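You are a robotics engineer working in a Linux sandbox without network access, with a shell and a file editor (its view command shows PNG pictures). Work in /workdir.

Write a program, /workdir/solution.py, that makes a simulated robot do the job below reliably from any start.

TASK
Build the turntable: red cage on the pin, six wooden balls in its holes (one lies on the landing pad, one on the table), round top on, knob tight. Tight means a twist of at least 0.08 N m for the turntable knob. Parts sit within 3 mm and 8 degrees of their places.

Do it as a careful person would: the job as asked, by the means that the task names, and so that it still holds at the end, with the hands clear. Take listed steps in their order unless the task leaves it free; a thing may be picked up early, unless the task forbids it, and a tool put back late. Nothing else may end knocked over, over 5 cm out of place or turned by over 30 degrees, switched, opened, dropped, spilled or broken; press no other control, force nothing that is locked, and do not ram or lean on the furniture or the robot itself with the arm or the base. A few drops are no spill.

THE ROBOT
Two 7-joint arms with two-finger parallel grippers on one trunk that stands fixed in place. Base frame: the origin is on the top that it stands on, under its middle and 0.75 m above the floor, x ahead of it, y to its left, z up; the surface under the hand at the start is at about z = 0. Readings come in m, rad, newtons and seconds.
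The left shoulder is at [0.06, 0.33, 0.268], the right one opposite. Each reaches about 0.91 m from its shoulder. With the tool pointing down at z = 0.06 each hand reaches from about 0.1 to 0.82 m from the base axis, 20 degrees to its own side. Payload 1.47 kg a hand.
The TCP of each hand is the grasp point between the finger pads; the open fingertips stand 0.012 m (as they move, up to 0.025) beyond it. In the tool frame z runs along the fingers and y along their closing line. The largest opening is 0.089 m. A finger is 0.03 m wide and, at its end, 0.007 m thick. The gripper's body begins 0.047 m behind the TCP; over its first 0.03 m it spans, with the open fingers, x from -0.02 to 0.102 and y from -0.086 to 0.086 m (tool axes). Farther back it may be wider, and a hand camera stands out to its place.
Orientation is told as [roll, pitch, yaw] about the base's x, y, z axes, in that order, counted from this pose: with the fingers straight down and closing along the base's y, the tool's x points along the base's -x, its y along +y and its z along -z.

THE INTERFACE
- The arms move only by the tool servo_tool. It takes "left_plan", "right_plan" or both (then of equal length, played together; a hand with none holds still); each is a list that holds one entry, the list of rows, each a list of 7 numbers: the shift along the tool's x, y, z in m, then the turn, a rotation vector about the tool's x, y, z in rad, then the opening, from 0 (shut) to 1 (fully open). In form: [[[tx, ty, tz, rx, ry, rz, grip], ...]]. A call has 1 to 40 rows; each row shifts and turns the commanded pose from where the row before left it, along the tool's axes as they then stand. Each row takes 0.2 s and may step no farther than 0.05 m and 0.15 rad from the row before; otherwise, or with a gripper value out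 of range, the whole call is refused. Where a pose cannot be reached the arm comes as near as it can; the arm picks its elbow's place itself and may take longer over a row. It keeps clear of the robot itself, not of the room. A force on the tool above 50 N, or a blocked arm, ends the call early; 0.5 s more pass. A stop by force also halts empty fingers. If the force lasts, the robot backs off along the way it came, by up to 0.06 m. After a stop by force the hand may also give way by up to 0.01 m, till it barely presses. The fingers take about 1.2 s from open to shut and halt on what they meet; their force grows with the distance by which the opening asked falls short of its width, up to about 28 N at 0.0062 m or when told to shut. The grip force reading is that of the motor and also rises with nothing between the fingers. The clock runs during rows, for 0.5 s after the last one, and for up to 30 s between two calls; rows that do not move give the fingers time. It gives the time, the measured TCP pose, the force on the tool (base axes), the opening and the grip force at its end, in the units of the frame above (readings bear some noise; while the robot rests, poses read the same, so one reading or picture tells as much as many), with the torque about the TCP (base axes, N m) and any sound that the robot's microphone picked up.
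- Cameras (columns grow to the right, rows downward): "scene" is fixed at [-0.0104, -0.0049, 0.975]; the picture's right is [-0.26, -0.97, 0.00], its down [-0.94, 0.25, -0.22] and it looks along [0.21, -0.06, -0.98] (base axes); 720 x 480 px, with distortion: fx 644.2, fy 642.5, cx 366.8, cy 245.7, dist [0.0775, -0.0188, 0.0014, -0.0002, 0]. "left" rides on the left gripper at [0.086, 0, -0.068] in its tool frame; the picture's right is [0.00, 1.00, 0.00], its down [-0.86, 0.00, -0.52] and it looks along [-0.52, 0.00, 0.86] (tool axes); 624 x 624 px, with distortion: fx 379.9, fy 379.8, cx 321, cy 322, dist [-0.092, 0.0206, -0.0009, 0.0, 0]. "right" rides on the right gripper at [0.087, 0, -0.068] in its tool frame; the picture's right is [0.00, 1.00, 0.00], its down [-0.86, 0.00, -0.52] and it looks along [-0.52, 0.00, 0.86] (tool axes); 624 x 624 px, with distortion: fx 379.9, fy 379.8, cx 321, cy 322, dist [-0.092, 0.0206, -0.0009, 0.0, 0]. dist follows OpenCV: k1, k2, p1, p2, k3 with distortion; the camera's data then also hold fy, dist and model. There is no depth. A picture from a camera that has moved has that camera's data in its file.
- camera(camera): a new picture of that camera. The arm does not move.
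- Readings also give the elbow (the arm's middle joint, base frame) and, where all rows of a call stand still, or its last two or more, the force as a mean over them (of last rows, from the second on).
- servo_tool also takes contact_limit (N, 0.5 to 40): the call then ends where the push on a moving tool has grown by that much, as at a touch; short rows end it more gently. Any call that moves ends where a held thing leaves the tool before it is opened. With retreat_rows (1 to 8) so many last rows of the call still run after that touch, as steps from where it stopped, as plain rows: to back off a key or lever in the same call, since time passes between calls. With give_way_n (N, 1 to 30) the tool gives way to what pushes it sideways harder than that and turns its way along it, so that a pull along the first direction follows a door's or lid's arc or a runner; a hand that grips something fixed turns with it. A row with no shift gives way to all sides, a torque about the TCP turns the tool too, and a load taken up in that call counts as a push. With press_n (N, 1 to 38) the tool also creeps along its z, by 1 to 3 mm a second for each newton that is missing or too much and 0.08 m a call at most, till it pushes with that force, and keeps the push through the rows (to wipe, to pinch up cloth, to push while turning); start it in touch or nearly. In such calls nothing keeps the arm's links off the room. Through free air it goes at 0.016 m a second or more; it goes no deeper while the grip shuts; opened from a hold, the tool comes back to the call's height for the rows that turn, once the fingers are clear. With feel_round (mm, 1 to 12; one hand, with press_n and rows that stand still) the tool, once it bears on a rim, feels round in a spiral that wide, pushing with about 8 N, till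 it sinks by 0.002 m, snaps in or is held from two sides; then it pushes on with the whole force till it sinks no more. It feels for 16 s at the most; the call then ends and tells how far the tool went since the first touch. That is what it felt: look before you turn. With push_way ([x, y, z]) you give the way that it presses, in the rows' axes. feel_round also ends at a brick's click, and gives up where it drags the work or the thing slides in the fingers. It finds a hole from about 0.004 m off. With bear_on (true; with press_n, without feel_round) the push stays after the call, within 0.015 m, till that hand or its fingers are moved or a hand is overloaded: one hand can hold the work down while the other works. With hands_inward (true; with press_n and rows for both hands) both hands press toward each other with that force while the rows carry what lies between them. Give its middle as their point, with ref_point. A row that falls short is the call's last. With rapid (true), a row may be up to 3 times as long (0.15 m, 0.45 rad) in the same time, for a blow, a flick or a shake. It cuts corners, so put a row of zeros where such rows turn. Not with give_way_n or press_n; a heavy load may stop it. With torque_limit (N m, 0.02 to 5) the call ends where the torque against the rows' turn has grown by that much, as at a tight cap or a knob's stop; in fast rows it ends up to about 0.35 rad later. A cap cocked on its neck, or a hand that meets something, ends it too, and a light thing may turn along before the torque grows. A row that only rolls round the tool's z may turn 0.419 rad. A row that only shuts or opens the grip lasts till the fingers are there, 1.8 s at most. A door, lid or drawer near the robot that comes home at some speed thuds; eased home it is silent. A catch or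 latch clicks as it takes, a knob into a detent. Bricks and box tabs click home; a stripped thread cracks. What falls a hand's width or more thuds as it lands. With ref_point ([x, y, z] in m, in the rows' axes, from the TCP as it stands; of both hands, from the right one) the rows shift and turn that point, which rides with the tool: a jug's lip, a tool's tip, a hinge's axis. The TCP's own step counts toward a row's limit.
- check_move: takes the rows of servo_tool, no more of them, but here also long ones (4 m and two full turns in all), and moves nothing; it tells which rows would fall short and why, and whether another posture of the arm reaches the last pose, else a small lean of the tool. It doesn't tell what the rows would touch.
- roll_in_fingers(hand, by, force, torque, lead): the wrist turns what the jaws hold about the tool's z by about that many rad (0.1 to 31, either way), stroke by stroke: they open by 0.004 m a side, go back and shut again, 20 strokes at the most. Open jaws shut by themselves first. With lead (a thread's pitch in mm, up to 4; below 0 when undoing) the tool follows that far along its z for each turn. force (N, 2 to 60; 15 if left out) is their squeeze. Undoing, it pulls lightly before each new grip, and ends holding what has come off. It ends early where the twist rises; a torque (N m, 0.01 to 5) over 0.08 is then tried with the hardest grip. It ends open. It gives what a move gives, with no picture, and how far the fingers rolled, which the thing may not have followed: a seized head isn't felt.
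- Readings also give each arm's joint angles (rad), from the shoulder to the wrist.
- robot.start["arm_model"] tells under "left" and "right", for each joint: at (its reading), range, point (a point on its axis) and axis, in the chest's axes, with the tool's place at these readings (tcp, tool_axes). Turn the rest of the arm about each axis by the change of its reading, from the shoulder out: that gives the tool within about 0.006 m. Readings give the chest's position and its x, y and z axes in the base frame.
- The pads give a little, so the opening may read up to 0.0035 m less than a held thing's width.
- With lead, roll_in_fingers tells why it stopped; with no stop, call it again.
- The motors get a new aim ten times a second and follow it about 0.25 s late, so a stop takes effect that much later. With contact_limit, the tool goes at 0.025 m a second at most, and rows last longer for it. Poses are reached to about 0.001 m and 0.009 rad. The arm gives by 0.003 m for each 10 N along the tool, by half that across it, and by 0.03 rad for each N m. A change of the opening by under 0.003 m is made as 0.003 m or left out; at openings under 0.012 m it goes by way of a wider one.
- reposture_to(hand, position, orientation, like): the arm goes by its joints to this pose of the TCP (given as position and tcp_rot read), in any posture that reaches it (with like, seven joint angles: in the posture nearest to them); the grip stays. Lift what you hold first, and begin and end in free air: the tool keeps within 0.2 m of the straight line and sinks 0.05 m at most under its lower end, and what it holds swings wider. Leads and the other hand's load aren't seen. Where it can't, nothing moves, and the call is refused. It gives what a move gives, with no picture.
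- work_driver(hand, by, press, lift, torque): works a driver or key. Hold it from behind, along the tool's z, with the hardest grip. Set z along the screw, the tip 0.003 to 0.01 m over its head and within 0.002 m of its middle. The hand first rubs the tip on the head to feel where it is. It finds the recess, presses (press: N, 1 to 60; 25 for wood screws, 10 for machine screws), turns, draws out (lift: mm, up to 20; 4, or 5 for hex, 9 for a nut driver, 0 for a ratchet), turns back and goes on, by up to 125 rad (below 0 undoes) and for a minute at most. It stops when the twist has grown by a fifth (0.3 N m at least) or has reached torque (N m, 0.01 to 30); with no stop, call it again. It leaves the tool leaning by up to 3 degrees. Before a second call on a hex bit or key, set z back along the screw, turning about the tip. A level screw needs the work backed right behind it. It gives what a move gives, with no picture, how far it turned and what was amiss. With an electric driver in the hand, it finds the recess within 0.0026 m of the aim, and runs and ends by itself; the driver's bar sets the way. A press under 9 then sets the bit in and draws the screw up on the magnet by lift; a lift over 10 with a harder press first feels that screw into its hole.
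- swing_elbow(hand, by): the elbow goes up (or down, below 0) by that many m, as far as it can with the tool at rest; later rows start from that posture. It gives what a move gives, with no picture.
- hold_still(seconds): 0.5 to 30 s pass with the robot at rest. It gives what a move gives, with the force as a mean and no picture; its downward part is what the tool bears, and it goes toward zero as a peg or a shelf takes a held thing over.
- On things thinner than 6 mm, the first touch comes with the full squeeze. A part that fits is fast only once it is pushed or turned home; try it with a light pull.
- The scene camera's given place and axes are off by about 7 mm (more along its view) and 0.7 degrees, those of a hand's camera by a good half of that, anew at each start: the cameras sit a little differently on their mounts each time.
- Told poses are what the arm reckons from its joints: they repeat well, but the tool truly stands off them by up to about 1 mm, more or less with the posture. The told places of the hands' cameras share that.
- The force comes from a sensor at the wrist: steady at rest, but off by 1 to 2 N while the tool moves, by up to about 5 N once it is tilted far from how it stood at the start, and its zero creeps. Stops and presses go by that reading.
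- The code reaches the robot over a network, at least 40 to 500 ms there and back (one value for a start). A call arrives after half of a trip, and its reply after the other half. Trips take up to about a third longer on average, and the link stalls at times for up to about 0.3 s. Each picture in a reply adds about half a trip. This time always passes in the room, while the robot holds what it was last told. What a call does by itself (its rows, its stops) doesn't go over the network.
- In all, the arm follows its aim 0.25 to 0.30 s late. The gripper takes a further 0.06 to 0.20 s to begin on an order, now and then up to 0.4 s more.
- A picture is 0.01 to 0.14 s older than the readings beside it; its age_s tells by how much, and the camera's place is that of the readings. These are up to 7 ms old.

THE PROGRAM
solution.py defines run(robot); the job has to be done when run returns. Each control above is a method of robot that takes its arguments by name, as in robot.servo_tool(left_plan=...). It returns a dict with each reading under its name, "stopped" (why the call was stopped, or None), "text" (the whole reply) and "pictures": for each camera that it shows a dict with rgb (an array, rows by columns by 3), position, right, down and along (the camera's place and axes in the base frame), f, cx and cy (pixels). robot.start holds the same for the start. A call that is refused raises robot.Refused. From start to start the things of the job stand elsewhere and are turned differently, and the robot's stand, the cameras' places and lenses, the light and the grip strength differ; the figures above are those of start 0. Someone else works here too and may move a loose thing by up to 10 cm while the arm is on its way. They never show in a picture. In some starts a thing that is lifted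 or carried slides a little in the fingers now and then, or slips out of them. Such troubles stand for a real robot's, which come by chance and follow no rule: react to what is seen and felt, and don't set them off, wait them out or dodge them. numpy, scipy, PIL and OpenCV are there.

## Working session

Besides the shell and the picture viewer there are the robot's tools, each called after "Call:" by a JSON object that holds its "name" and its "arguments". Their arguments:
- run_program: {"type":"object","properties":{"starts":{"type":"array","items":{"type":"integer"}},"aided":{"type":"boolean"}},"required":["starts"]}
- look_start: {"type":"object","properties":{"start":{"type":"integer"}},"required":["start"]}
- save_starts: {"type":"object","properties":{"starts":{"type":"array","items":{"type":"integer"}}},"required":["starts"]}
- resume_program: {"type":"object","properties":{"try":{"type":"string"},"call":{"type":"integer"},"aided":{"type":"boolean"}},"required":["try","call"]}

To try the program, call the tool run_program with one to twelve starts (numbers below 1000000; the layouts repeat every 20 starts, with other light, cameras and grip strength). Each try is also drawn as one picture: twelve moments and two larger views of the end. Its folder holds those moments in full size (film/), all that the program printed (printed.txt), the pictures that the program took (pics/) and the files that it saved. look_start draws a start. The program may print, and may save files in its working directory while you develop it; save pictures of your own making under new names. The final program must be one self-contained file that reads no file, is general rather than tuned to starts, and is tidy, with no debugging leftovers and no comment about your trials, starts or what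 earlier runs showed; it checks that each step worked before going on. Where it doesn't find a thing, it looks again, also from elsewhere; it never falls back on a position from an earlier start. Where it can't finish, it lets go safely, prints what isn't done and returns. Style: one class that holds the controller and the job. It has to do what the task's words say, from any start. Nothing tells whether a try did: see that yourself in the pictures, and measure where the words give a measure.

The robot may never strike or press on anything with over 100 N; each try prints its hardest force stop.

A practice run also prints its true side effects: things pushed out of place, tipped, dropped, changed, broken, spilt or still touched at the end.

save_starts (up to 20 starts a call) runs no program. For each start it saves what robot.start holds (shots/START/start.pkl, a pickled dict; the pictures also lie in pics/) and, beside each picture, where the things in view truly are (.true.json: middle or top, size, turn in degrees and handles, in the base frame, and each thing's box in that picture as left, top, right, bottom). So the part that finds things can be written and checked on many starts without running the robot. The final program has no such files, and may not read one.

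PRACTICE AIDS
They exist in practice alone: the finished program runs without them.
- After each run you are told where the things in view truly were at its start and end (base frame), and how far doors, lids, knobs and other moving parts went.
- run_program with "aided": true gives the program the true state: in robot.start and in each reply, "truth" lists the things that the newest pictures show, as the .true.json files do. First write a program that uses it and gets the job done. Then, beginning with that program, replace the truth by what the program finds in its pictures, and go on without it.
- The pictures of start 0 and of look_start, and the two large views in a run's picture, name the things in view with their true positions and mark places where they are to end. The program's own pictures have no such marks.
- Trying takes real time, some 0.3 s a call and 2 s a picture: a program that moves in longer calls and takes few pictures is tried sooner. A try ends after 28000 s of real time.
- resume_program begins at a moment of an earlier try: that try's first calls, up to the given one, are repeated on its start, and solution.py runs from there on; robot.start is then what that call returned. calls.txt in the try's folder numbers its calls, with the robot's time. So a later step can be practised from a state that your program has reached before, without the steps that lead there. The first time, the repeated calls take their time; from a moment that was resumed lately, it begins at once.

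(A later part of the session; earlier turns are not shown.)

Call:
{"name": "run_program", "arguments": {"starts": [120,201,205,206,210,211,212,213], "aided": true}}

```text
start 120: the program ran to its end; ended at 713 s after 379 calls; force stops 0; side effects: none; picture: runs/017_start120/film.png
truly, at the start (base frame, m): ball cage middle [0.26, 0.048, 0.013], turned -78.0 degrees; wooden ball middle [0.212, -0.042, 0.014], turned -90.0 degrees; wooden ball middle [0.212, -0.086, 0.014], turned -90.0 degrees; wooden ball middle [0.26, -0.042, 0.014], turned 90.0 degrees; wooden ball middle [0.26, -0.086, 0.014], turned 90.0 degrees; wooden ball middle [0.445, -0.073, 0.028], turned -92.0 degrees; wooden ball middle [0.274, 0.158, 0.01], turned 93.0 degrees; round top middle [0.193, -0.379, 0.015], turned 178.0 degrees; turntable knob middle [0.319, -0.09, 0.012], turned -23.0 degrees; cardboard ball run middle [0.52, -0.303, 0.105], turned -92.0 degrees; right arrow key middle [0.396, 0.202, 0.104], slid to -0.0 (shut 0.0, open 0.002); down arrow key middle [0.384, 0.219, 0.104], slid to -0.0 (shut 0.0, open 0.002); right shift key middle [0.408, 0.225, 0.104], slid to -0.0 (shut 0.0, open 0.002); up arrow key middle [0.373, 0.236, 0.104], slid to -0.0 (shut 0.0, open 0.002); enter key middle [0.429, 0.235, 0.104], slid to -0.0 (shut 0.0, open 0.002); slash key middle [0.39, 0.251, 0.104], slid to -0.0 (shut 0.0, open 0.002)
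truly, at the end (base frame, m): ball cage middle [0.261, -0.192, 0.047], turned -79.0 degrees; round top middle [0.261, -0.192, 0.066], turned -164.0 degrees; turntable knob middle [0.261, -0.191, 0.084], turned -164.0 degrees; left arrow key middle [0.361, 0.253, 0.104], slid to -0.0 (shut 0.0, open 0.002); space key middle [0.325, 0.305, 0.104], slid to -0.0 (shut 0.0, open 0.002); up arrow key middle [0.373, 0.236, 0.104], slid to -0.0 (shut 0.0, open 0.002); M key middle [0.361, 0.292, 0.104], slid to -0.0 (shut 0.0, open 0.002); down arrow key middle [0.384, 0.219, 0.104], slid to -0.0 (shut 0.0, open 0.002); B key middle [0.342, 0.319, 0.104], slid to -0.0 (shut 0.0, open 0.002); slash key middle [0.39, 0.251, 0.104], slid to -0.0 (shut 0.0, open 0.002); V key middle [0.333, 0.333, 0.104], slid to -0.0 (shut 0.0, open 0.002); right arrow key middle [0.396, 0.202, 0.104], slid to -0.0 (shut 0.0, open 0.002); C key middle [0.323, 0.347, 0.104], slid to -0.0 (shut 0.0, open 0.002); right shift key middle [0.408, 0.225, 0.104], slid to -0.0 (shut 0.0, open 0.002); apostrophe key middle [0.413, 0.257, 0.104], slid to -0.0 (shut 0.0, open 0.002); alt key middle [0.289, 0.356, 0.104], slid to -0.0 (shut 0.0, open 0.002)
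truly, parts that move: right arrow key slides from 0 (shut) to 2 (open) mm: -0 at the start, -0 to -0 on the way, -0 at the end; down arrow key slides from 0 (shut) to 2 (open) mm: -0 at the start, -0 to -0 on the way, -0 at the end; right shift key slides from 0 (shut) to 2 (open) mm: -0 at the start, -0 to -0 on the way, -0 at the end; up arrow key slides from 0 (shut) to 2 (open) mm: -0 at the start, -0 to -0 on the way, -0 at the end; enter key slides from 0 (shut) to 2 (open) mm: -0 at the start, -0 to -0 on the way, -0 at the end; slash key slides from 0 (shut) to 2 (open) mm: -0 at the start, -0 to -0 on the way, -0 at the end; left arrow key slides from 0 (shut) to 2 (open) mm: -0 at the start, -0 to -0 on the way, -0 at the end; space key slides from 0 (shut) to 2 (open) mm: -0 at the start, -0 to -0 on the way, -0 at the end
The turntable is built.

start 201: the program ran to its end; ended at 825 s after 372 calls; force stops 0; side effects: none; picture: runs/017_start201/film.png
truly, at the start (base frame, m): ball cage middle [0.31, 0.098, 0.013], turned -78.0 degrees; wooden ball middle [0.262, 0.008, 0.014], turned -90.0 degrees; wooden ball middle [0.262, -0.036, 0.014], turned -90.0 degrees; wooden ball middle [0.31, 0.008, 0.014], turned 90.0 degrees; wooden ball middle [0.31, -0.036, 0.014], turned 90.0 degrees; wooden ball middle [0.513, 0.028, 0.028], turned -91.0 degrees; wooden ball middle [0.312, 0.245, 0.01], turned 88.0 degrees; round top middle [0.251, -0.322, 0.016], turned -55.0 degrees; turntable knob middle [0.387, -0.013, 0.012], turned 10.0 degrees; down arrow key middle [0.435, 0.269, 0.104], slid to -0.0 (shut 0.0, open 0.002); right arrow key middle [0.446, 0.252, 0.104], slid to -0.0 (shut 0.0, open 0.002); up arrow key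 middle [0.423, 0.286, 0.104], slid to -0.0 (shut 0.0, open 0.002); left arrow key middle [0.411, 0.303, 0.104], slid to -0.0 (shut 0.0, open 0.002); right shift key middle [0.458, 0.275, 0.104], slid to -0.0 (shut 0.0, open 0.002); slash key middle [0.44, 0.301, 0.104], slid to -0.0 (shut 0.0, open 0.002); full stop key middle [0.43, 0.315, 0.104], slid to -0.0 (shut 0.0, open 0.002)
truly, at the end (base frame, m): ball cage middle [0.309, -0.139, 0.047], turned -79.0 degrees; round top middle [0.31, -0.139, 0.066], turned -36.0 degrees; turntable knob middle [0.31, -0.139, 0.084], turned -120.0 degrees; up arrow key middle [0.423, 0.286, 0.104], slid to -0.0 (shut 0.0, open 0.002); space key middle [0.375, 0.355, 0.104], slid to -0.0 (shut 0.0, open 0.002); down arrow key middle [0.435, 0.269, 0.104], slid to -0.0 (shut 0.0, open 0.002); right arrow key middle [0.446, 0.252, 0.104], slid to -0.0 (shut 0.0, open 0.002); full stop key middle [0.43, 0.315, 0.104], slid to -0.0 (shut 0.0, open 0.002); slash key middle [0.44, 0.301, 0.104], slid to -0.0 (shut 0.0, open 0.002); right shift key middle [0.458, 0.275, 0.104], slid to -0.0 (shut 0.0, open 0.002); L key middle [0.444, 0.334, 0.104], slid to -0.0 (shut 0.0, open 0.002); semicolon key middle [0.454, 0.321, 0.104], slid to -0.0 (shut 0.0, open 0.002); apostrophe key middle [0.463, 0.307, 0.104], slid to -0.0 (shut 0.0, open 0.002); enter key middle [0.479, 0.285, 0.104], slid to -0.0 (shut 0.0, open 0.002); fn key middle [0.327, 0.423, 0.104], slid to -0.0 (shut 0.0, open 0.002); carrying handle middle [0.377, 0.292, 0.043], turned to 0.0 degrees (shut 0.0, open 90.0)
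truly, parts that move: down arrow key slides from 0 (shut) to 2 (open) mm: -0 at the start, -0 to -0 on the way, -0 at the end; right arrow key slides from 0 (shut) to 2 (open) mm: -0 at the start, -0 to -0 on the way, -0 at the end; up arrow key slides from 0 (shut) to 2 (open) mm: -0 at the start, -0 to -0 on the way, -0 at the end; left arrow key slides from 0 (shut) to 2 (open) mm: -0 at the start, -0 to -0 on the way, -0 at the end; right shift key slides from 0 (shut) to 2 (open) mm: -0 at the start, -0 to -0 on the way, -0 at the end; slash key slides from 0 (shut) to 2 (open) mm: -0 at the start, -0 to -0 on the way, -0 at the end; full stop key slides from 0 (shut) to 2 (open) mm: -0 at the start, -0 to -0 on the way, -0 at the end; space key slides from 0 (shut) to 2 (open) mm: -0 at the start, -0 to -0 on the way, -0 at the end
The turntable is built.

start 205: the program ran to its end; ended at 714 s after 387 calls; force stops 0; side effects: none; picture: runs/017_start205/film.png
truly, at the start (base frame, m): ball cage middle [0.31, 0.098, 0.013], turned -78.0 degrees; wooden ball middle [0.262, 0.008, 0.014], turned -90.0 degrees; wooden ball middle [0.262, -0.036, 0.014], turned -90.0 degrees; wooden ball middle [0.31, 0.008, 0.014], turned 90.0 degrees; wooden ball middle [0.31, -0.036, 0.014], turned 90.0 degrees; wooden ball middle [0.494, -0.012, 0.028], turned -88.0 degrees; wooden ball middle [0.356, 0.214, 0.01], turned 112.0 degrees; round top middle [0.236, -0.31, 0.015], turned -177.0 degrees; turntable knob middle [0.36, -0.014, 0.012], turned -90.0 degrees; right arrow key middle [0.446, 0.252, 0.104], slid to -0.0 (shut 0.0, open 0.002); down arrow key middle [0.435, 0.269, 0.104], slid to -0.0 (shut 0.0, open 0.002); up arrow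 key middle [0.423, 0.286, 0.104], slid to -0.0 (shut 0.0, open 0.002); right shift key middle [0.458, 0.275, 0.104], slid to -0.0 (shut 0.0, open 0.002); left arrow key middle [0.411, 0.303, 0.104], slid to -0.0 (shut 0.0, open 0.002); slash key middle [0.44, 0.301, 0.104], slid to -0.0 (shut 0.0, open 0.002); enter key middle [0.479, 0.285, 0.104], slid to -0.0 (shut 0.0, open 0.002)
truly, at the end (base frame, m): round top middle [0.311, -0.14, 0.066], turned -157.0 degrees; turntable knob middle [0.311, -0.14, 0.084], turned 129.0 degrees; left arrow key middle [0.411, 0.303, 0.104], slid to -0.0 (shut 0.0, open 0.002); up arrow key middle [0.423, 0.286, 0.104], slid to -0.0 (shut 0.0, open 0.002); space key middle [0.375, 0.355, 0.104], slid to -0.0 (shut 0.0, open 0.002); down arrow key middle [0.435, 0.269, 0.104], slid to -0.0 (shut 0.0, open 0.002); right arrow key middle [0.446, 0.252, 0.104], slid to -0.0 (shut 0.0, open 0.002); comma key middle [0.421, 0.328, 0.104], slid to -0.0 (shut 0.0, open 0.002); full stop key middle [0.43, 0.315, 0.104], slid to -0.0 (shut 0.0, open 0.002); M key middle [0.411, 0.342, 0.104], slid to -0.0 (shut 0.0, open 0.002); slash key middle [0.44, 0.301, 0.104], slid to -0.0 (shut 0.0, open 0.002); N key middle [0.402, 0.356, 0.104], slid to -0.0 (shut 0.0, open 0.002); B key middle [0.392, 0.369, 0.104], slid to -0.0 (shut 0.0, open 0.002); right shift key middle [0.458, 0.275, 0.104], slid to -0.0 (shut 0.0, open 0.002); V key middle [0.383, 0.383, 0.104], slid to -0.0 (shut 0.0, open 0.002); L key middle [0.444, 0.334, 0.104], slid to -0.0 (shut 0.0, open 0.002)
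truly, parts that move: right arrow key slides from 0 (shut) to 2 (open) mm: -0 at the start, -0 to -0 on the way, -0 at the end; down arrow key slides from 0 (shut) to 2 (open) mm: -0 at the start, -0 to -0 on the way, -0 at the end; up arrow key slides from 0 (shut) to 2 (open) mm: -0 at the start, -0 to -0 on the way, -0 at the end; right shift key slides from 0 (shut) to 2 (open) mm: -0 at the start, -0 to -0 on the way, -0 at the end; left arrow key slides from 0 (shut) to 2 (open) mm: -0 at the start, -0 to -0 on the way, -0 at the end; slash key slides from 0 (shut) to 2 (open) mm: -0 at the start, -0 to -0 on the way, -0 at the end; enter key slides from 0 (shut) to 2 (open) mm: -0 at the start, -0 to -0 on the way, -0 at the end; space key slides from 0 (shut) to 2 (open) mm: -0 at the start, -0 to -0 on the way, -0 at the end
The turntable is built.

start 206: the program ran to its end; ended at 824 s after 466 calls; force stops 0; side effects: none; picture: runs/017_start206/film.png
truly, at the start (base frame, m): ball cage middle [0.31, 0.098, 0.013], turned -78.0 degrees; wooden ball middle [0.262, 0.008, 0.014], turned -90.0 degrees; wooden ball middle [0.262, -0.036, 0.014], turned -90.0 degrees; wooden ball middle [0.31, 0.008, 0.014], turned 90.0 degrees; wooden ball middle [0.31, -0.036, 0.014], turned 90.0 degrees; wooden ball middle [0.465, -0.018, 0.028], turned -89.0 degrees; wooden ball middle [0.355, 0.254, 0.01], turned 74.0 degrees; round top middle [0.254, -0.355, 0.015], turned 92.0 degrees; turntable knob middle [0.36, -0.014, 0.012], turned -90.0 degrees; right arrow key middle [0.446, 0.252, 0.104], slid to -0.0 (shut 0.0, open 0.002); down arrow key middle [0.435, 0.269, 0.104], slid to -0.0 (shut 0.0, open 0.002); up arrow key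 middle [0.423, 0.286, 0.104], slid to -0.0 (shut 0.0, open 0.002); right shift key middle [0.458, 0.275, 0.104], slid to -0.0 (shut 0.0, open 0.002); left arrow key middle [0.411, 0.303, 0.104], slid to -0.0 (shut 0.0, open 0.002); slash key middle [0.44, 0.301, 0.104], slid to -0.0 (shut 0.0, open 0.002); full stop key middle [0.43, 0.315, 0.104], slid to -0.0 (shut 0.0, open 0.002)
truly, at the end (base frame, m): ball cage middle [0.309, -0.141, 0.047], turned -78.0 degrees; wooden ball middle [0.276, -0.13, 0.048], turned -98.0 degrees; wooden ball middle [0.342, -0.151, 0.048], turned -109.0 degrees; wooden ball middle [0.335, -0.117, 0.048], turned 144.0 degrees; wooden ball middle [0.283, -0.164, 0.048], turned 123.0 degrees; wooden ball middle [0.302, -0.106, 0.048], turned 1.0 degrees; wooden ball middle [0.355, 0.254, 0.01], turned 74.0 degrees; round top middle [0.254, -0.355, 0.015], turned 92.0 degrees; turntable knob middle [0.36, -0.014, 0.012], turned -90.0 degrees; left arrow key middle [0.411, 0.303, 0.104], slid to -0.0 (shut 0.0, open 0.002); up arrow key middle [0.423, 0.286, 0.104], slid to -0.0 (shut 0.0, open 0.002); space key middle [0.375, 0.355, 0.104], slid to -0.0 (shut 0.0, open 0.002); down arrow key middle [0.435, 0.269, 0.104], slid to -0.0 (shut 0.0, open 0.002); right arrow key middle [0.447, 0.252, 0.104], slid to -0.0 (shut 0.0, open 0.002); comma key middle [0.421, 0.328, 0.104], slid to -0.0 (shut 0.0, open 0.002); full stop key middle [0.431, 0.315, 0.104], slid to -0.0 (shut 0.0, open 0.002)
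truly, parts that move: right arrow key slides from 0 (shut) to 2 (open) mm: -0 at the start, -0 to -0 on the way, -0 at the end; down arrow key slides from 0 (shut) to 2 (open) mm: -0 at the start, -0 to -0 on the way, -0 at the end; up arrow key slides from 0 (shut) to 2 (open) mm: -0 at the start, -0 to -0 on the way, -0 at the end; right shift key slides from 0 (shut) to 2 (open) mm: -0 at the start, -0 to -0 on the way, -0 at the end; left arrow key slides from 0 (shut) to 2 (open) mm: -0 at the start, -0 to -0 on the way, -0 at the end; slash key slides from 0 (shut) to 2 (open) mm: -0 at the start, -0 to -0 on the way, -0 at the end; full stop key slides from 0 (shut) to 2 (open) mm: -0 at the start, -0 to -0 on the way, -0 at the end; space key slides from 0 (shut) to 2 (open) mm: -0 at the start, -0 to -0 on the way, -0 at the end
Not done: six balls in the cage, top on, knob tight (no loose ball could be found and grasped).

start 210: the program ran to its end; ended at 732 s after 378 calls; force stops 0; side effects: none; picture: runs/017_start210/film.png
truly, at the start (base frame, m): ball cage middle [0.31, 0.098, 0.013], turned -78.0 degrees; wooden ball middle [0.262, 0.008, 0.014], turned -90.0 degrees; wooden ball middle [0.262, -0.036, 0.014], turned -90.0 degrees; wooden ball middle [0.31, 0.008, 0.014], turned 90.0 degrees; wooden ball middle [0.31, -0.036, 0.014], turned 90.0 degrees; wooden ball middle [0.478, 0.034, 0.028], turned -91.0 degrees; wooden ball middle [0.353, 0.195, 0.01], turned 88.0 degrees; round top middle [0.218, -0.275, 0.012], turned -14.0 degrees; turntable knob middle [0.375, -0.005, 0.012], turned 175.0 degrees; right arrow key middle [0.446, 0.252, 0.104], slid to -0.0 (shut 0.0, open 0.002); down arrow key middle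 [0.435, 0.269, 0.104], slid to -0.0 (shut 0.0, open 0.002); right shift key middle [0.458, 0.275, 0.104], slid to -0.0 (shut 0.0, open 0.002); up arrow key middle [0.423, 0.286, 0.104], slid to -0.0 (shut 0.0, open 0.002); enter key middle [0.479, 0.285, 0.104], slid to -0.0 (shut 0.0, open 0.002); slash key middle [0.44, 0.301, 0.104], slid to -0.0 (shut 0.0, open 0.002); left arrow key middle [0.411, 0.303, 0.104], slid to -0.0 (shut 0.0, open 0.002)
truly, at the end (base frame, m): ball cage middle [0.311, -0.14, 0.047], turned -79.0 degrees; round top middle [0.31, -0.14, 0.066], turned -3.0 degrees; turntable knob middle [0.31, -0.14, 0.084], turned 44.0 degrees; left arrow key middle [0.411, 0.303, 0.104], slid to -0.0 (shut 0.0, open 0.002); up arrow key middle [0.423, 0.286, 0.104], slid to -0.0 (shut 0.0, open 0.002); space key middle [0.375, 0.355, 0.104], slid to -0.0 (shut 0.0, open 0.002); down arrow key middle [0.435, 0.269, 0.104], slid to -0.0 (shut 0.0, open 0.002); right arrow key middle [0.446, 0.252, 0.104], slid to -0.0 (shut 0.0, open 0.002); comma key middle [0.421, 0.328, 0.104], slid to -0.0 (shut 0.0, open 0.002); full stop key middle [0.43, 0.315, 0.104], slid to -0.0 (shut 0.0, open 0.002); slash key middle [0.44, 0.301, 0.104], slid to -0.0 (shut 0.0, open 0.002); right shift key middle [0.458, 0.275, 0.104], slid to -0.0 (shut 0.0, open 0.002); L key middle [0.444, 0.334, 0.104], slid to -0.0 (shut 0.0, open 0.002); K key middle [0.435, 0.348, 0.104], slid to -0.0 (shut 0.0, open 0.002); semicolon key middle [0.454, 0.321, 0.104], slid to -0.0 (shut 0.0, open 0.002); apostrophe key middle [0.463, 0.307, 0.104], slid to -0.0 (shut 0.0, open 0.002)
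truly, parts that move: right arrow key slides from 0 (shut) to 2 (open) mm: -0 at the start, -0 to -0 on the way, -0 at the end; down arrow key slides from 0 (shut) to 2 (open) mm: -0 at the start, -0 to -0 on the way, -0 at the end; right shift key slides from 0 (shut) to 2 (open) mm: -0 at the start, -0 to -0 on the way, -0 at the end; up arrow key slides from 0 (shut) to 2 (open) mm: -0 at the start, -0 to -0 on the way, -0 at the end; enter key slides from 0 (shut) to 2 (open) mm: -0 at the start, -0 to -0 on the way, -0 at the end; slash key slides from 0 (shut) to 2 (open) mm: -0 at the start, -0 to -0 on the way, -0 at the end; left arrow key slides from 0 (shut) to 2 (open) mm: -0 at the start, -0 to -0 on the way, -0 at the end; space key slides from 0 (shut) to 2 (open) mm: -0 at the start, -0 to -0 on the way, -0 at the end
The turntable is built.

start 211: the program ran to its end; ended at 698 s after 368 calls; force stops 0; side effects: none; picture: runs/017_start211/film.png
truly, at the start (base frame, m): ball cage middle [0.26, 0.048, 0.013], turned -78.0 degrees; wooden ball middle [0.212, -0.042, 0.014], turned -90.0 degrees; wooden ball middle [0.212, -0.086, 0.014], turned -90.0 degrees; wooden ball middle [0.26, -0.042, 0.014], turned 90.0 degrees; wooden ball middle [0.26, -0.086, 0.014], turned 90.0 degrees; wooden ball middle [0.44, -0.063, 0.028], turned -84.0 degrees; wooden ball middle [0.271, 0.165, 0.01], turned 57.0 degrees; round top middle [0.292, -0.399, 0.016], turned 11.0 degrees; turntable knob middle [0.31, -0.064, 0.012], turned -90.0 degrees; right arrow key middle [0.396, 0.202, 0.104], slid to -0.0 (shut 0.0, open 0.002); right shift key middle [0.408, 0.225, 0.104], slid to -0.0 (shut 0.0, open 0.002); black banana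 plug middle [0.543, 0.208, 0.114], turned -55.0 degrees; enter key middle [0.429, 0.235, 0.104], slid to -0.0 (shut 0.0, open 0.002); down arrow key middle [0.384, 0.219, 0.104], slid to -0.0 (shut 0.0, open 0.002); backslash key middle [0.451, 0.243, 0.104], slid to -0.0 (shut 0.0, open 0.002); up arrow key middle [0.373, 0.236, 0.104], slid to -0.0 (shut 0.0, open 0.002)
truly, at the end (base frame, m): round top middle [0.26, -0.191, 0.066], turned 61.0 degrees; turntable knob middle [0.261, -0.191, 0.084], turned 140.0 degrees; space key middle [0.325, 0.305, 0.104], slid to -0.0 (shut 0.0, open 0.002); up arrow key middle [0.373, 0.236, 0.104], slid to -0.0 (shut 0.0, open 0.002); comma key middle [0.371, 0.278, 0.104], slid to -0.0 (shut 0.0, open 0.002); down arrow key middle [0.384, 0.219, 0.104], slid to -0.0 (shut 0.0, open 0.002); V key middle [0.333, 0.333, 0.104], slid to -0.0 (shut 0.0, open 0.002); right arrow key middle [0.396, 0.202, 0.104], slid to -0.0 (shut 0.0, open 0.002); semicolon key middle [0.404, 0.271, 0.104], slid to -0.0 (shut 0.0, open 0.002); C key middle [0.323, 0.347, 0.104], slid to -0.0 (shut 0.0, open 0.002); right shift key middle [0.408, 0.225, 0.104], slid to -0.0 (shut 0.0, open 0.002); apostrophe key middle [0.413, 0.257, 0.104], slid to -0.0 (shut 0.0, open 0.002); X key middle [0.313, 0.36, 0.104], slid to -0.0 (shut 0.0, open 0.002); P key middle [0.42, 0.287, 0.104], slid to -0.0 (shut 0.0, open 0.002); enter key middle [0.429, 0.235, 0.104], slid to -0.0 (shut 0.0, open 0.002); Z key middle [0.304, 0.374, 0.104], slid to -0.0 (shut 0.0, open 0.002)
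truly, parts that move: right arrow key slides from 0 (shut) to 2 (open) mm: -0 at the start, -0 to -0 on the way, -0 at the end; right shift key slides from 0 (shut) to 2 (open) mm: -0 at the start, -0 to -0 on the way, -0 at the end; enter key slides from 0 (shut) to 2 (open) mm: -0 at the start, -0 to -0 on the way, -0 at the end; down arrow key slides from 0 (shut) to 2 (open) mm: -0 at the start, -0 to -0 on the way, -0 at the end; backslash key slides from 0 (shut) to 2 (open) mm: -0 at the start, -0 to -0 on the way, -0 at the end; up arrow key slides from 0 (shut) to 2 (open) mm: -0 at the start, -0 to -0 on the way, -0 at the end; left arrow key slides from 0 (shut) to 2 (open) mm: -0 at the start, -0 to -0 on the way, -0 at the end; space key slides from 0 (shut) to 2 (open) mm: -0 at the start, -0 to -0 on the way, -0 at the end
The turntable is built.

start 212: the program ran to its end; ended at 722 s after 382 calls; force stops 0; side effects: none; picture: runs/017_start212/film.png
truly, at the start (base frame, m): ball cage middle [0.31, 0.098, 0.013], turned -78.0 degrees; wooden ball middle [0.262, 0.008, 0.014], turned -90.0 degrees; wooden ball middle [0.262, -0.036, 0.014], turned -90.0 degrees; wooden ball middle [0.31, 0.008, 0.014], turned 90.0 degrees; wooden ball middle [0.31, -0.036, 0.014], turned 90.0 degrees; wooden ball middle [0.519, 0.017, 0.028], turned -95.0 degrees; wooden ball middle [0.32, 0.214, 0.01], turned 76.0 degrees; round top middle [0.314, -0.358, 0.015], turned -37.0 degrees; turntable knob middle [0.36, -0.014, 0.012], turned -90.0 degrees; turntable stand middle [0.31, -0.14, 0.045], turned -90.0 degrees; right arrow key middle [0.446, 0.252, 0.104], slid to -0.0 (shut 0.0, open 0.002); down arrow key middle [0.435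, 0.269, 0.104], slid to -0.0 (shut 0.0, open 0.002); up arrow key middle [0.423, 0.286, 0.104], slid to -0.0 (shut 0.0, open 0.002); left arrow key middle [0.411, 0.303, 0.104], slid to -0.0 (shut 0.0, open 0.002); right shift key middle [0.458, 0.275, 0.104], slid to -0.0 (shut 0.0, open 0.002); slash key middle [0.44, 0.301, 0.104], slid to -0.0 (shut 0.0, open 0.002)
truly, at the end (base frame, m): ball cage middle [0.31, -0.141, 0.047], turned -78.0 degrees; round top middle [0.31, -0.141, 0.066], turned -7.0 degrees; turntable knob middle [0.31, -0.141, 0.084], turned 139.0 degrees; left arrow key middle [0.411, 0.303, 0.104], slid to -0.0 (shut 0.0, open 0.002); up arrow key middle [0.423, 0.286, 0.104], slid to -0.0 (shut 0.0, open 0.002); down arrow key middle [0.435, 0.269, 0.104], slid to -0.0 (shut 0.0, open 0.002); right arrow key middle [0.446, 0.252, 0.104], slid to -0.0 (shut 0.0, open 0.002); comma key middle [0.421, 0.328, 0.104], slid to -0.0 (shut 0.0, open 0.002); full stop key middle [0.43, 0.315, 0.104], slid to -0.0 (shut 0.0, open 0.002); slash key middle [0.44, 0.301, 0.104], slid to -0.0 (shut 0.0, open 0.002); right shift key middle [0.458, 0.275, 0.104], slid to -0.0 (shut 0.0, open 0.002); L key middle [0.444, 0.334, 0.104], slid to -0.0 (shut 0.0, open 0.002); K key middle [0.435, 0.348, 0.104], slid to -0.0 (shut 0.0, open 0.002); semicolon key middle [0.454, 0.321, 0.104], slid to -0.0 (shut 0.0, open 0.002); apostrophe key middle [0.463, 0.307, 0.104], slid to -0.0 (shut 0.0, open 0.002); enter key middle [0.479, 0.285, 0.104], slid to -0.0 (shut 0.0, open 0.002)
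truly, parts that move: right arrow key slides from 0 (shut) to 2 (open) mm: -0 at the start, -0 to -0 on the way, -0 at the end; down arrow key slides from 0 (shut) to 2 (open) mm: -0 at the start, -0 to -0 on the way, -0 at the end; up arrow key slides from 0 (shut) to 2 (open) mm: -0 at the start, -0 to -0 on the way, -0 at the end; left arrow key slides from 0 (shut) to 2 (open) mm: -0 at the start, -0 to -0 on the way, -0 at the end; right shift key slides from 0 (shut) to 2 (open) mm: -0 at the start, -0 to -0 on the way, -0 at the end; slash key slides from 0 (shut) to 2 (open) mm: -0 at the start, -0 to -0 on the way, -0 at the end; space key slides from 0 (shut) to 2 (open) mm: -0 at the start, -0 to -0 on the way, -0 at the end; comma key slides from 0 (shut) to 2 (open) mm: -0 at the start, -0 to -0 on the way, -0 at the end
The turntable is built.

start 213: the program ran to its end; ended at 748 s after 372 calls; force stops 0; side effects: none; picture: runs/017_start213/film.png
truly, at the start (base frame, m): ball cage middle [0.26, 0.098, 0.013], turned -78.0 degrees; wooden ball middle [0.212, 0.008, 0.014], turned -90.0 degrees; wooden ball middle [0.212, -0.036, 0.014], turned -90.0 degrees; wooden ball middle [0.26, 0.008, 0.014], turned 90.0 degrees; wooden ball middle [0.26, -0.036, 0.014], turned 90.0 degrees; wooden ball middle [0.429, 0.013, 0.028], turned -89.0 degrees; wooden ball middle [0.285, 0.251, 0.01], turned 104.0 degrees; round top middle [0.226, -0.318, 0.018], turned 146.0 degrees; turntable knob middle [0.301, -0.038, 0.012], turned -84.0 degrees; right arrow key middle [0.396, 0.252, 0.104], slid to -0.0 (shut 0.0, open 0.002); right shift key middle [0.408, 0.275, 0.104], slid to -0.0 (shut 0.0, open 0.002); down arrow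 key middle [0.384, 0.269, 0.104], slid to -0.0 (shut 0.0, open 0.002); enter key middle [0.429, 0.285, 0.104], slid to -0.0 (shut 0.0, open 0.002); backslash key middle [0.451, 0.293, 0.104], slid to -0.0 (shut 0.0, open 0.002); black banana plug middle [0.543, 0.258, 0.114], turned -55.0 degrees; up arrow key middle [0.373, 0.286, 0.104], slid to -0.0 (shut 0.0, open 0.002)
truly, at the end (base frame, m): ball cage middle [0.259, -0.14, 0.047], turned -79.0 degrees; round top middle [0.26, -0.141, 0.066], turned 173.0 degrees; turntable knob middle [0.26, -0.141, 0.084], turned 136.0 degrees; right arrow key middle [0.396, 0.252, 0.104], slid to -0.0 (shut 0.0, open 0.002); right shift key middle [0.408, 0.275, 0.104], slid to -0.0 (shut 0.0, open 0.002); enter key middle [0.429, 0.285, 0.104], slid to -0.0 (shut 0.0, open 0.002); blue ball middle [0.258, -0.545, 0.019], turned 90.0 degrees; red ball middle [0.25, -0.563, 0.019], turned 90.0 degrees; green ball middle [0.24, -0.537, 0.019], turned 90.0 degrees; yellow ball middle [0.232, -0.555, 0.019], turned -90.0 degrees; ball dish middle [0.245, -0.55, 0.018], turned -90.0 degrees; case computer middle [0.471, 0.393, 0.057], turned -55.0 degrees; marker pen middle [0.34, -0.655, 0.009], turned -15.0 degrees; craft stick middle [0.195, -0.45, 0.001], turned -78.0 degrees; green signal wire middle [0.601, 0.239, 0.097]; short black jumper wire middle [0.593, 0.18, 0.06]
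truly, parts that move: right arrow key slides from 0 (shut) to 2 (open) mm: -0 at the start, -0 to -0 on the way, -0 at the end; right shift key slides from 0 (shut) to 2 (open) mm: -0 at the start, -0 to -0 on the way, -0 at the end; down arrow key slides from 0 (shut) to 2 (open) mm: -0 at the start, -0 to -0 on the way, -0 at the end; enter key slides from 0 (shut) to 2 (open) mm: -0 at the start, -0 to -0 on the way, -0 at the end; backslash key slides from 0 (shut) to 2 (open) mm: -0 at the start, -0 to -0 on the way, -0 at the end; up arrow key slides from 0 (shut) to 2 (open) mm: -0 at the start, -0 to -0 on the way, -0 at the end; left arrow key slides from 0 (shut) to 2 (open) mm: -0 at the start, -0 to -0 on the way, -0 at the end; slash key slides from 0 (shut) to 2 (open) mm: -0 at the start, -0 to -0 on the way, -0 at the end
The turntable is built.
```

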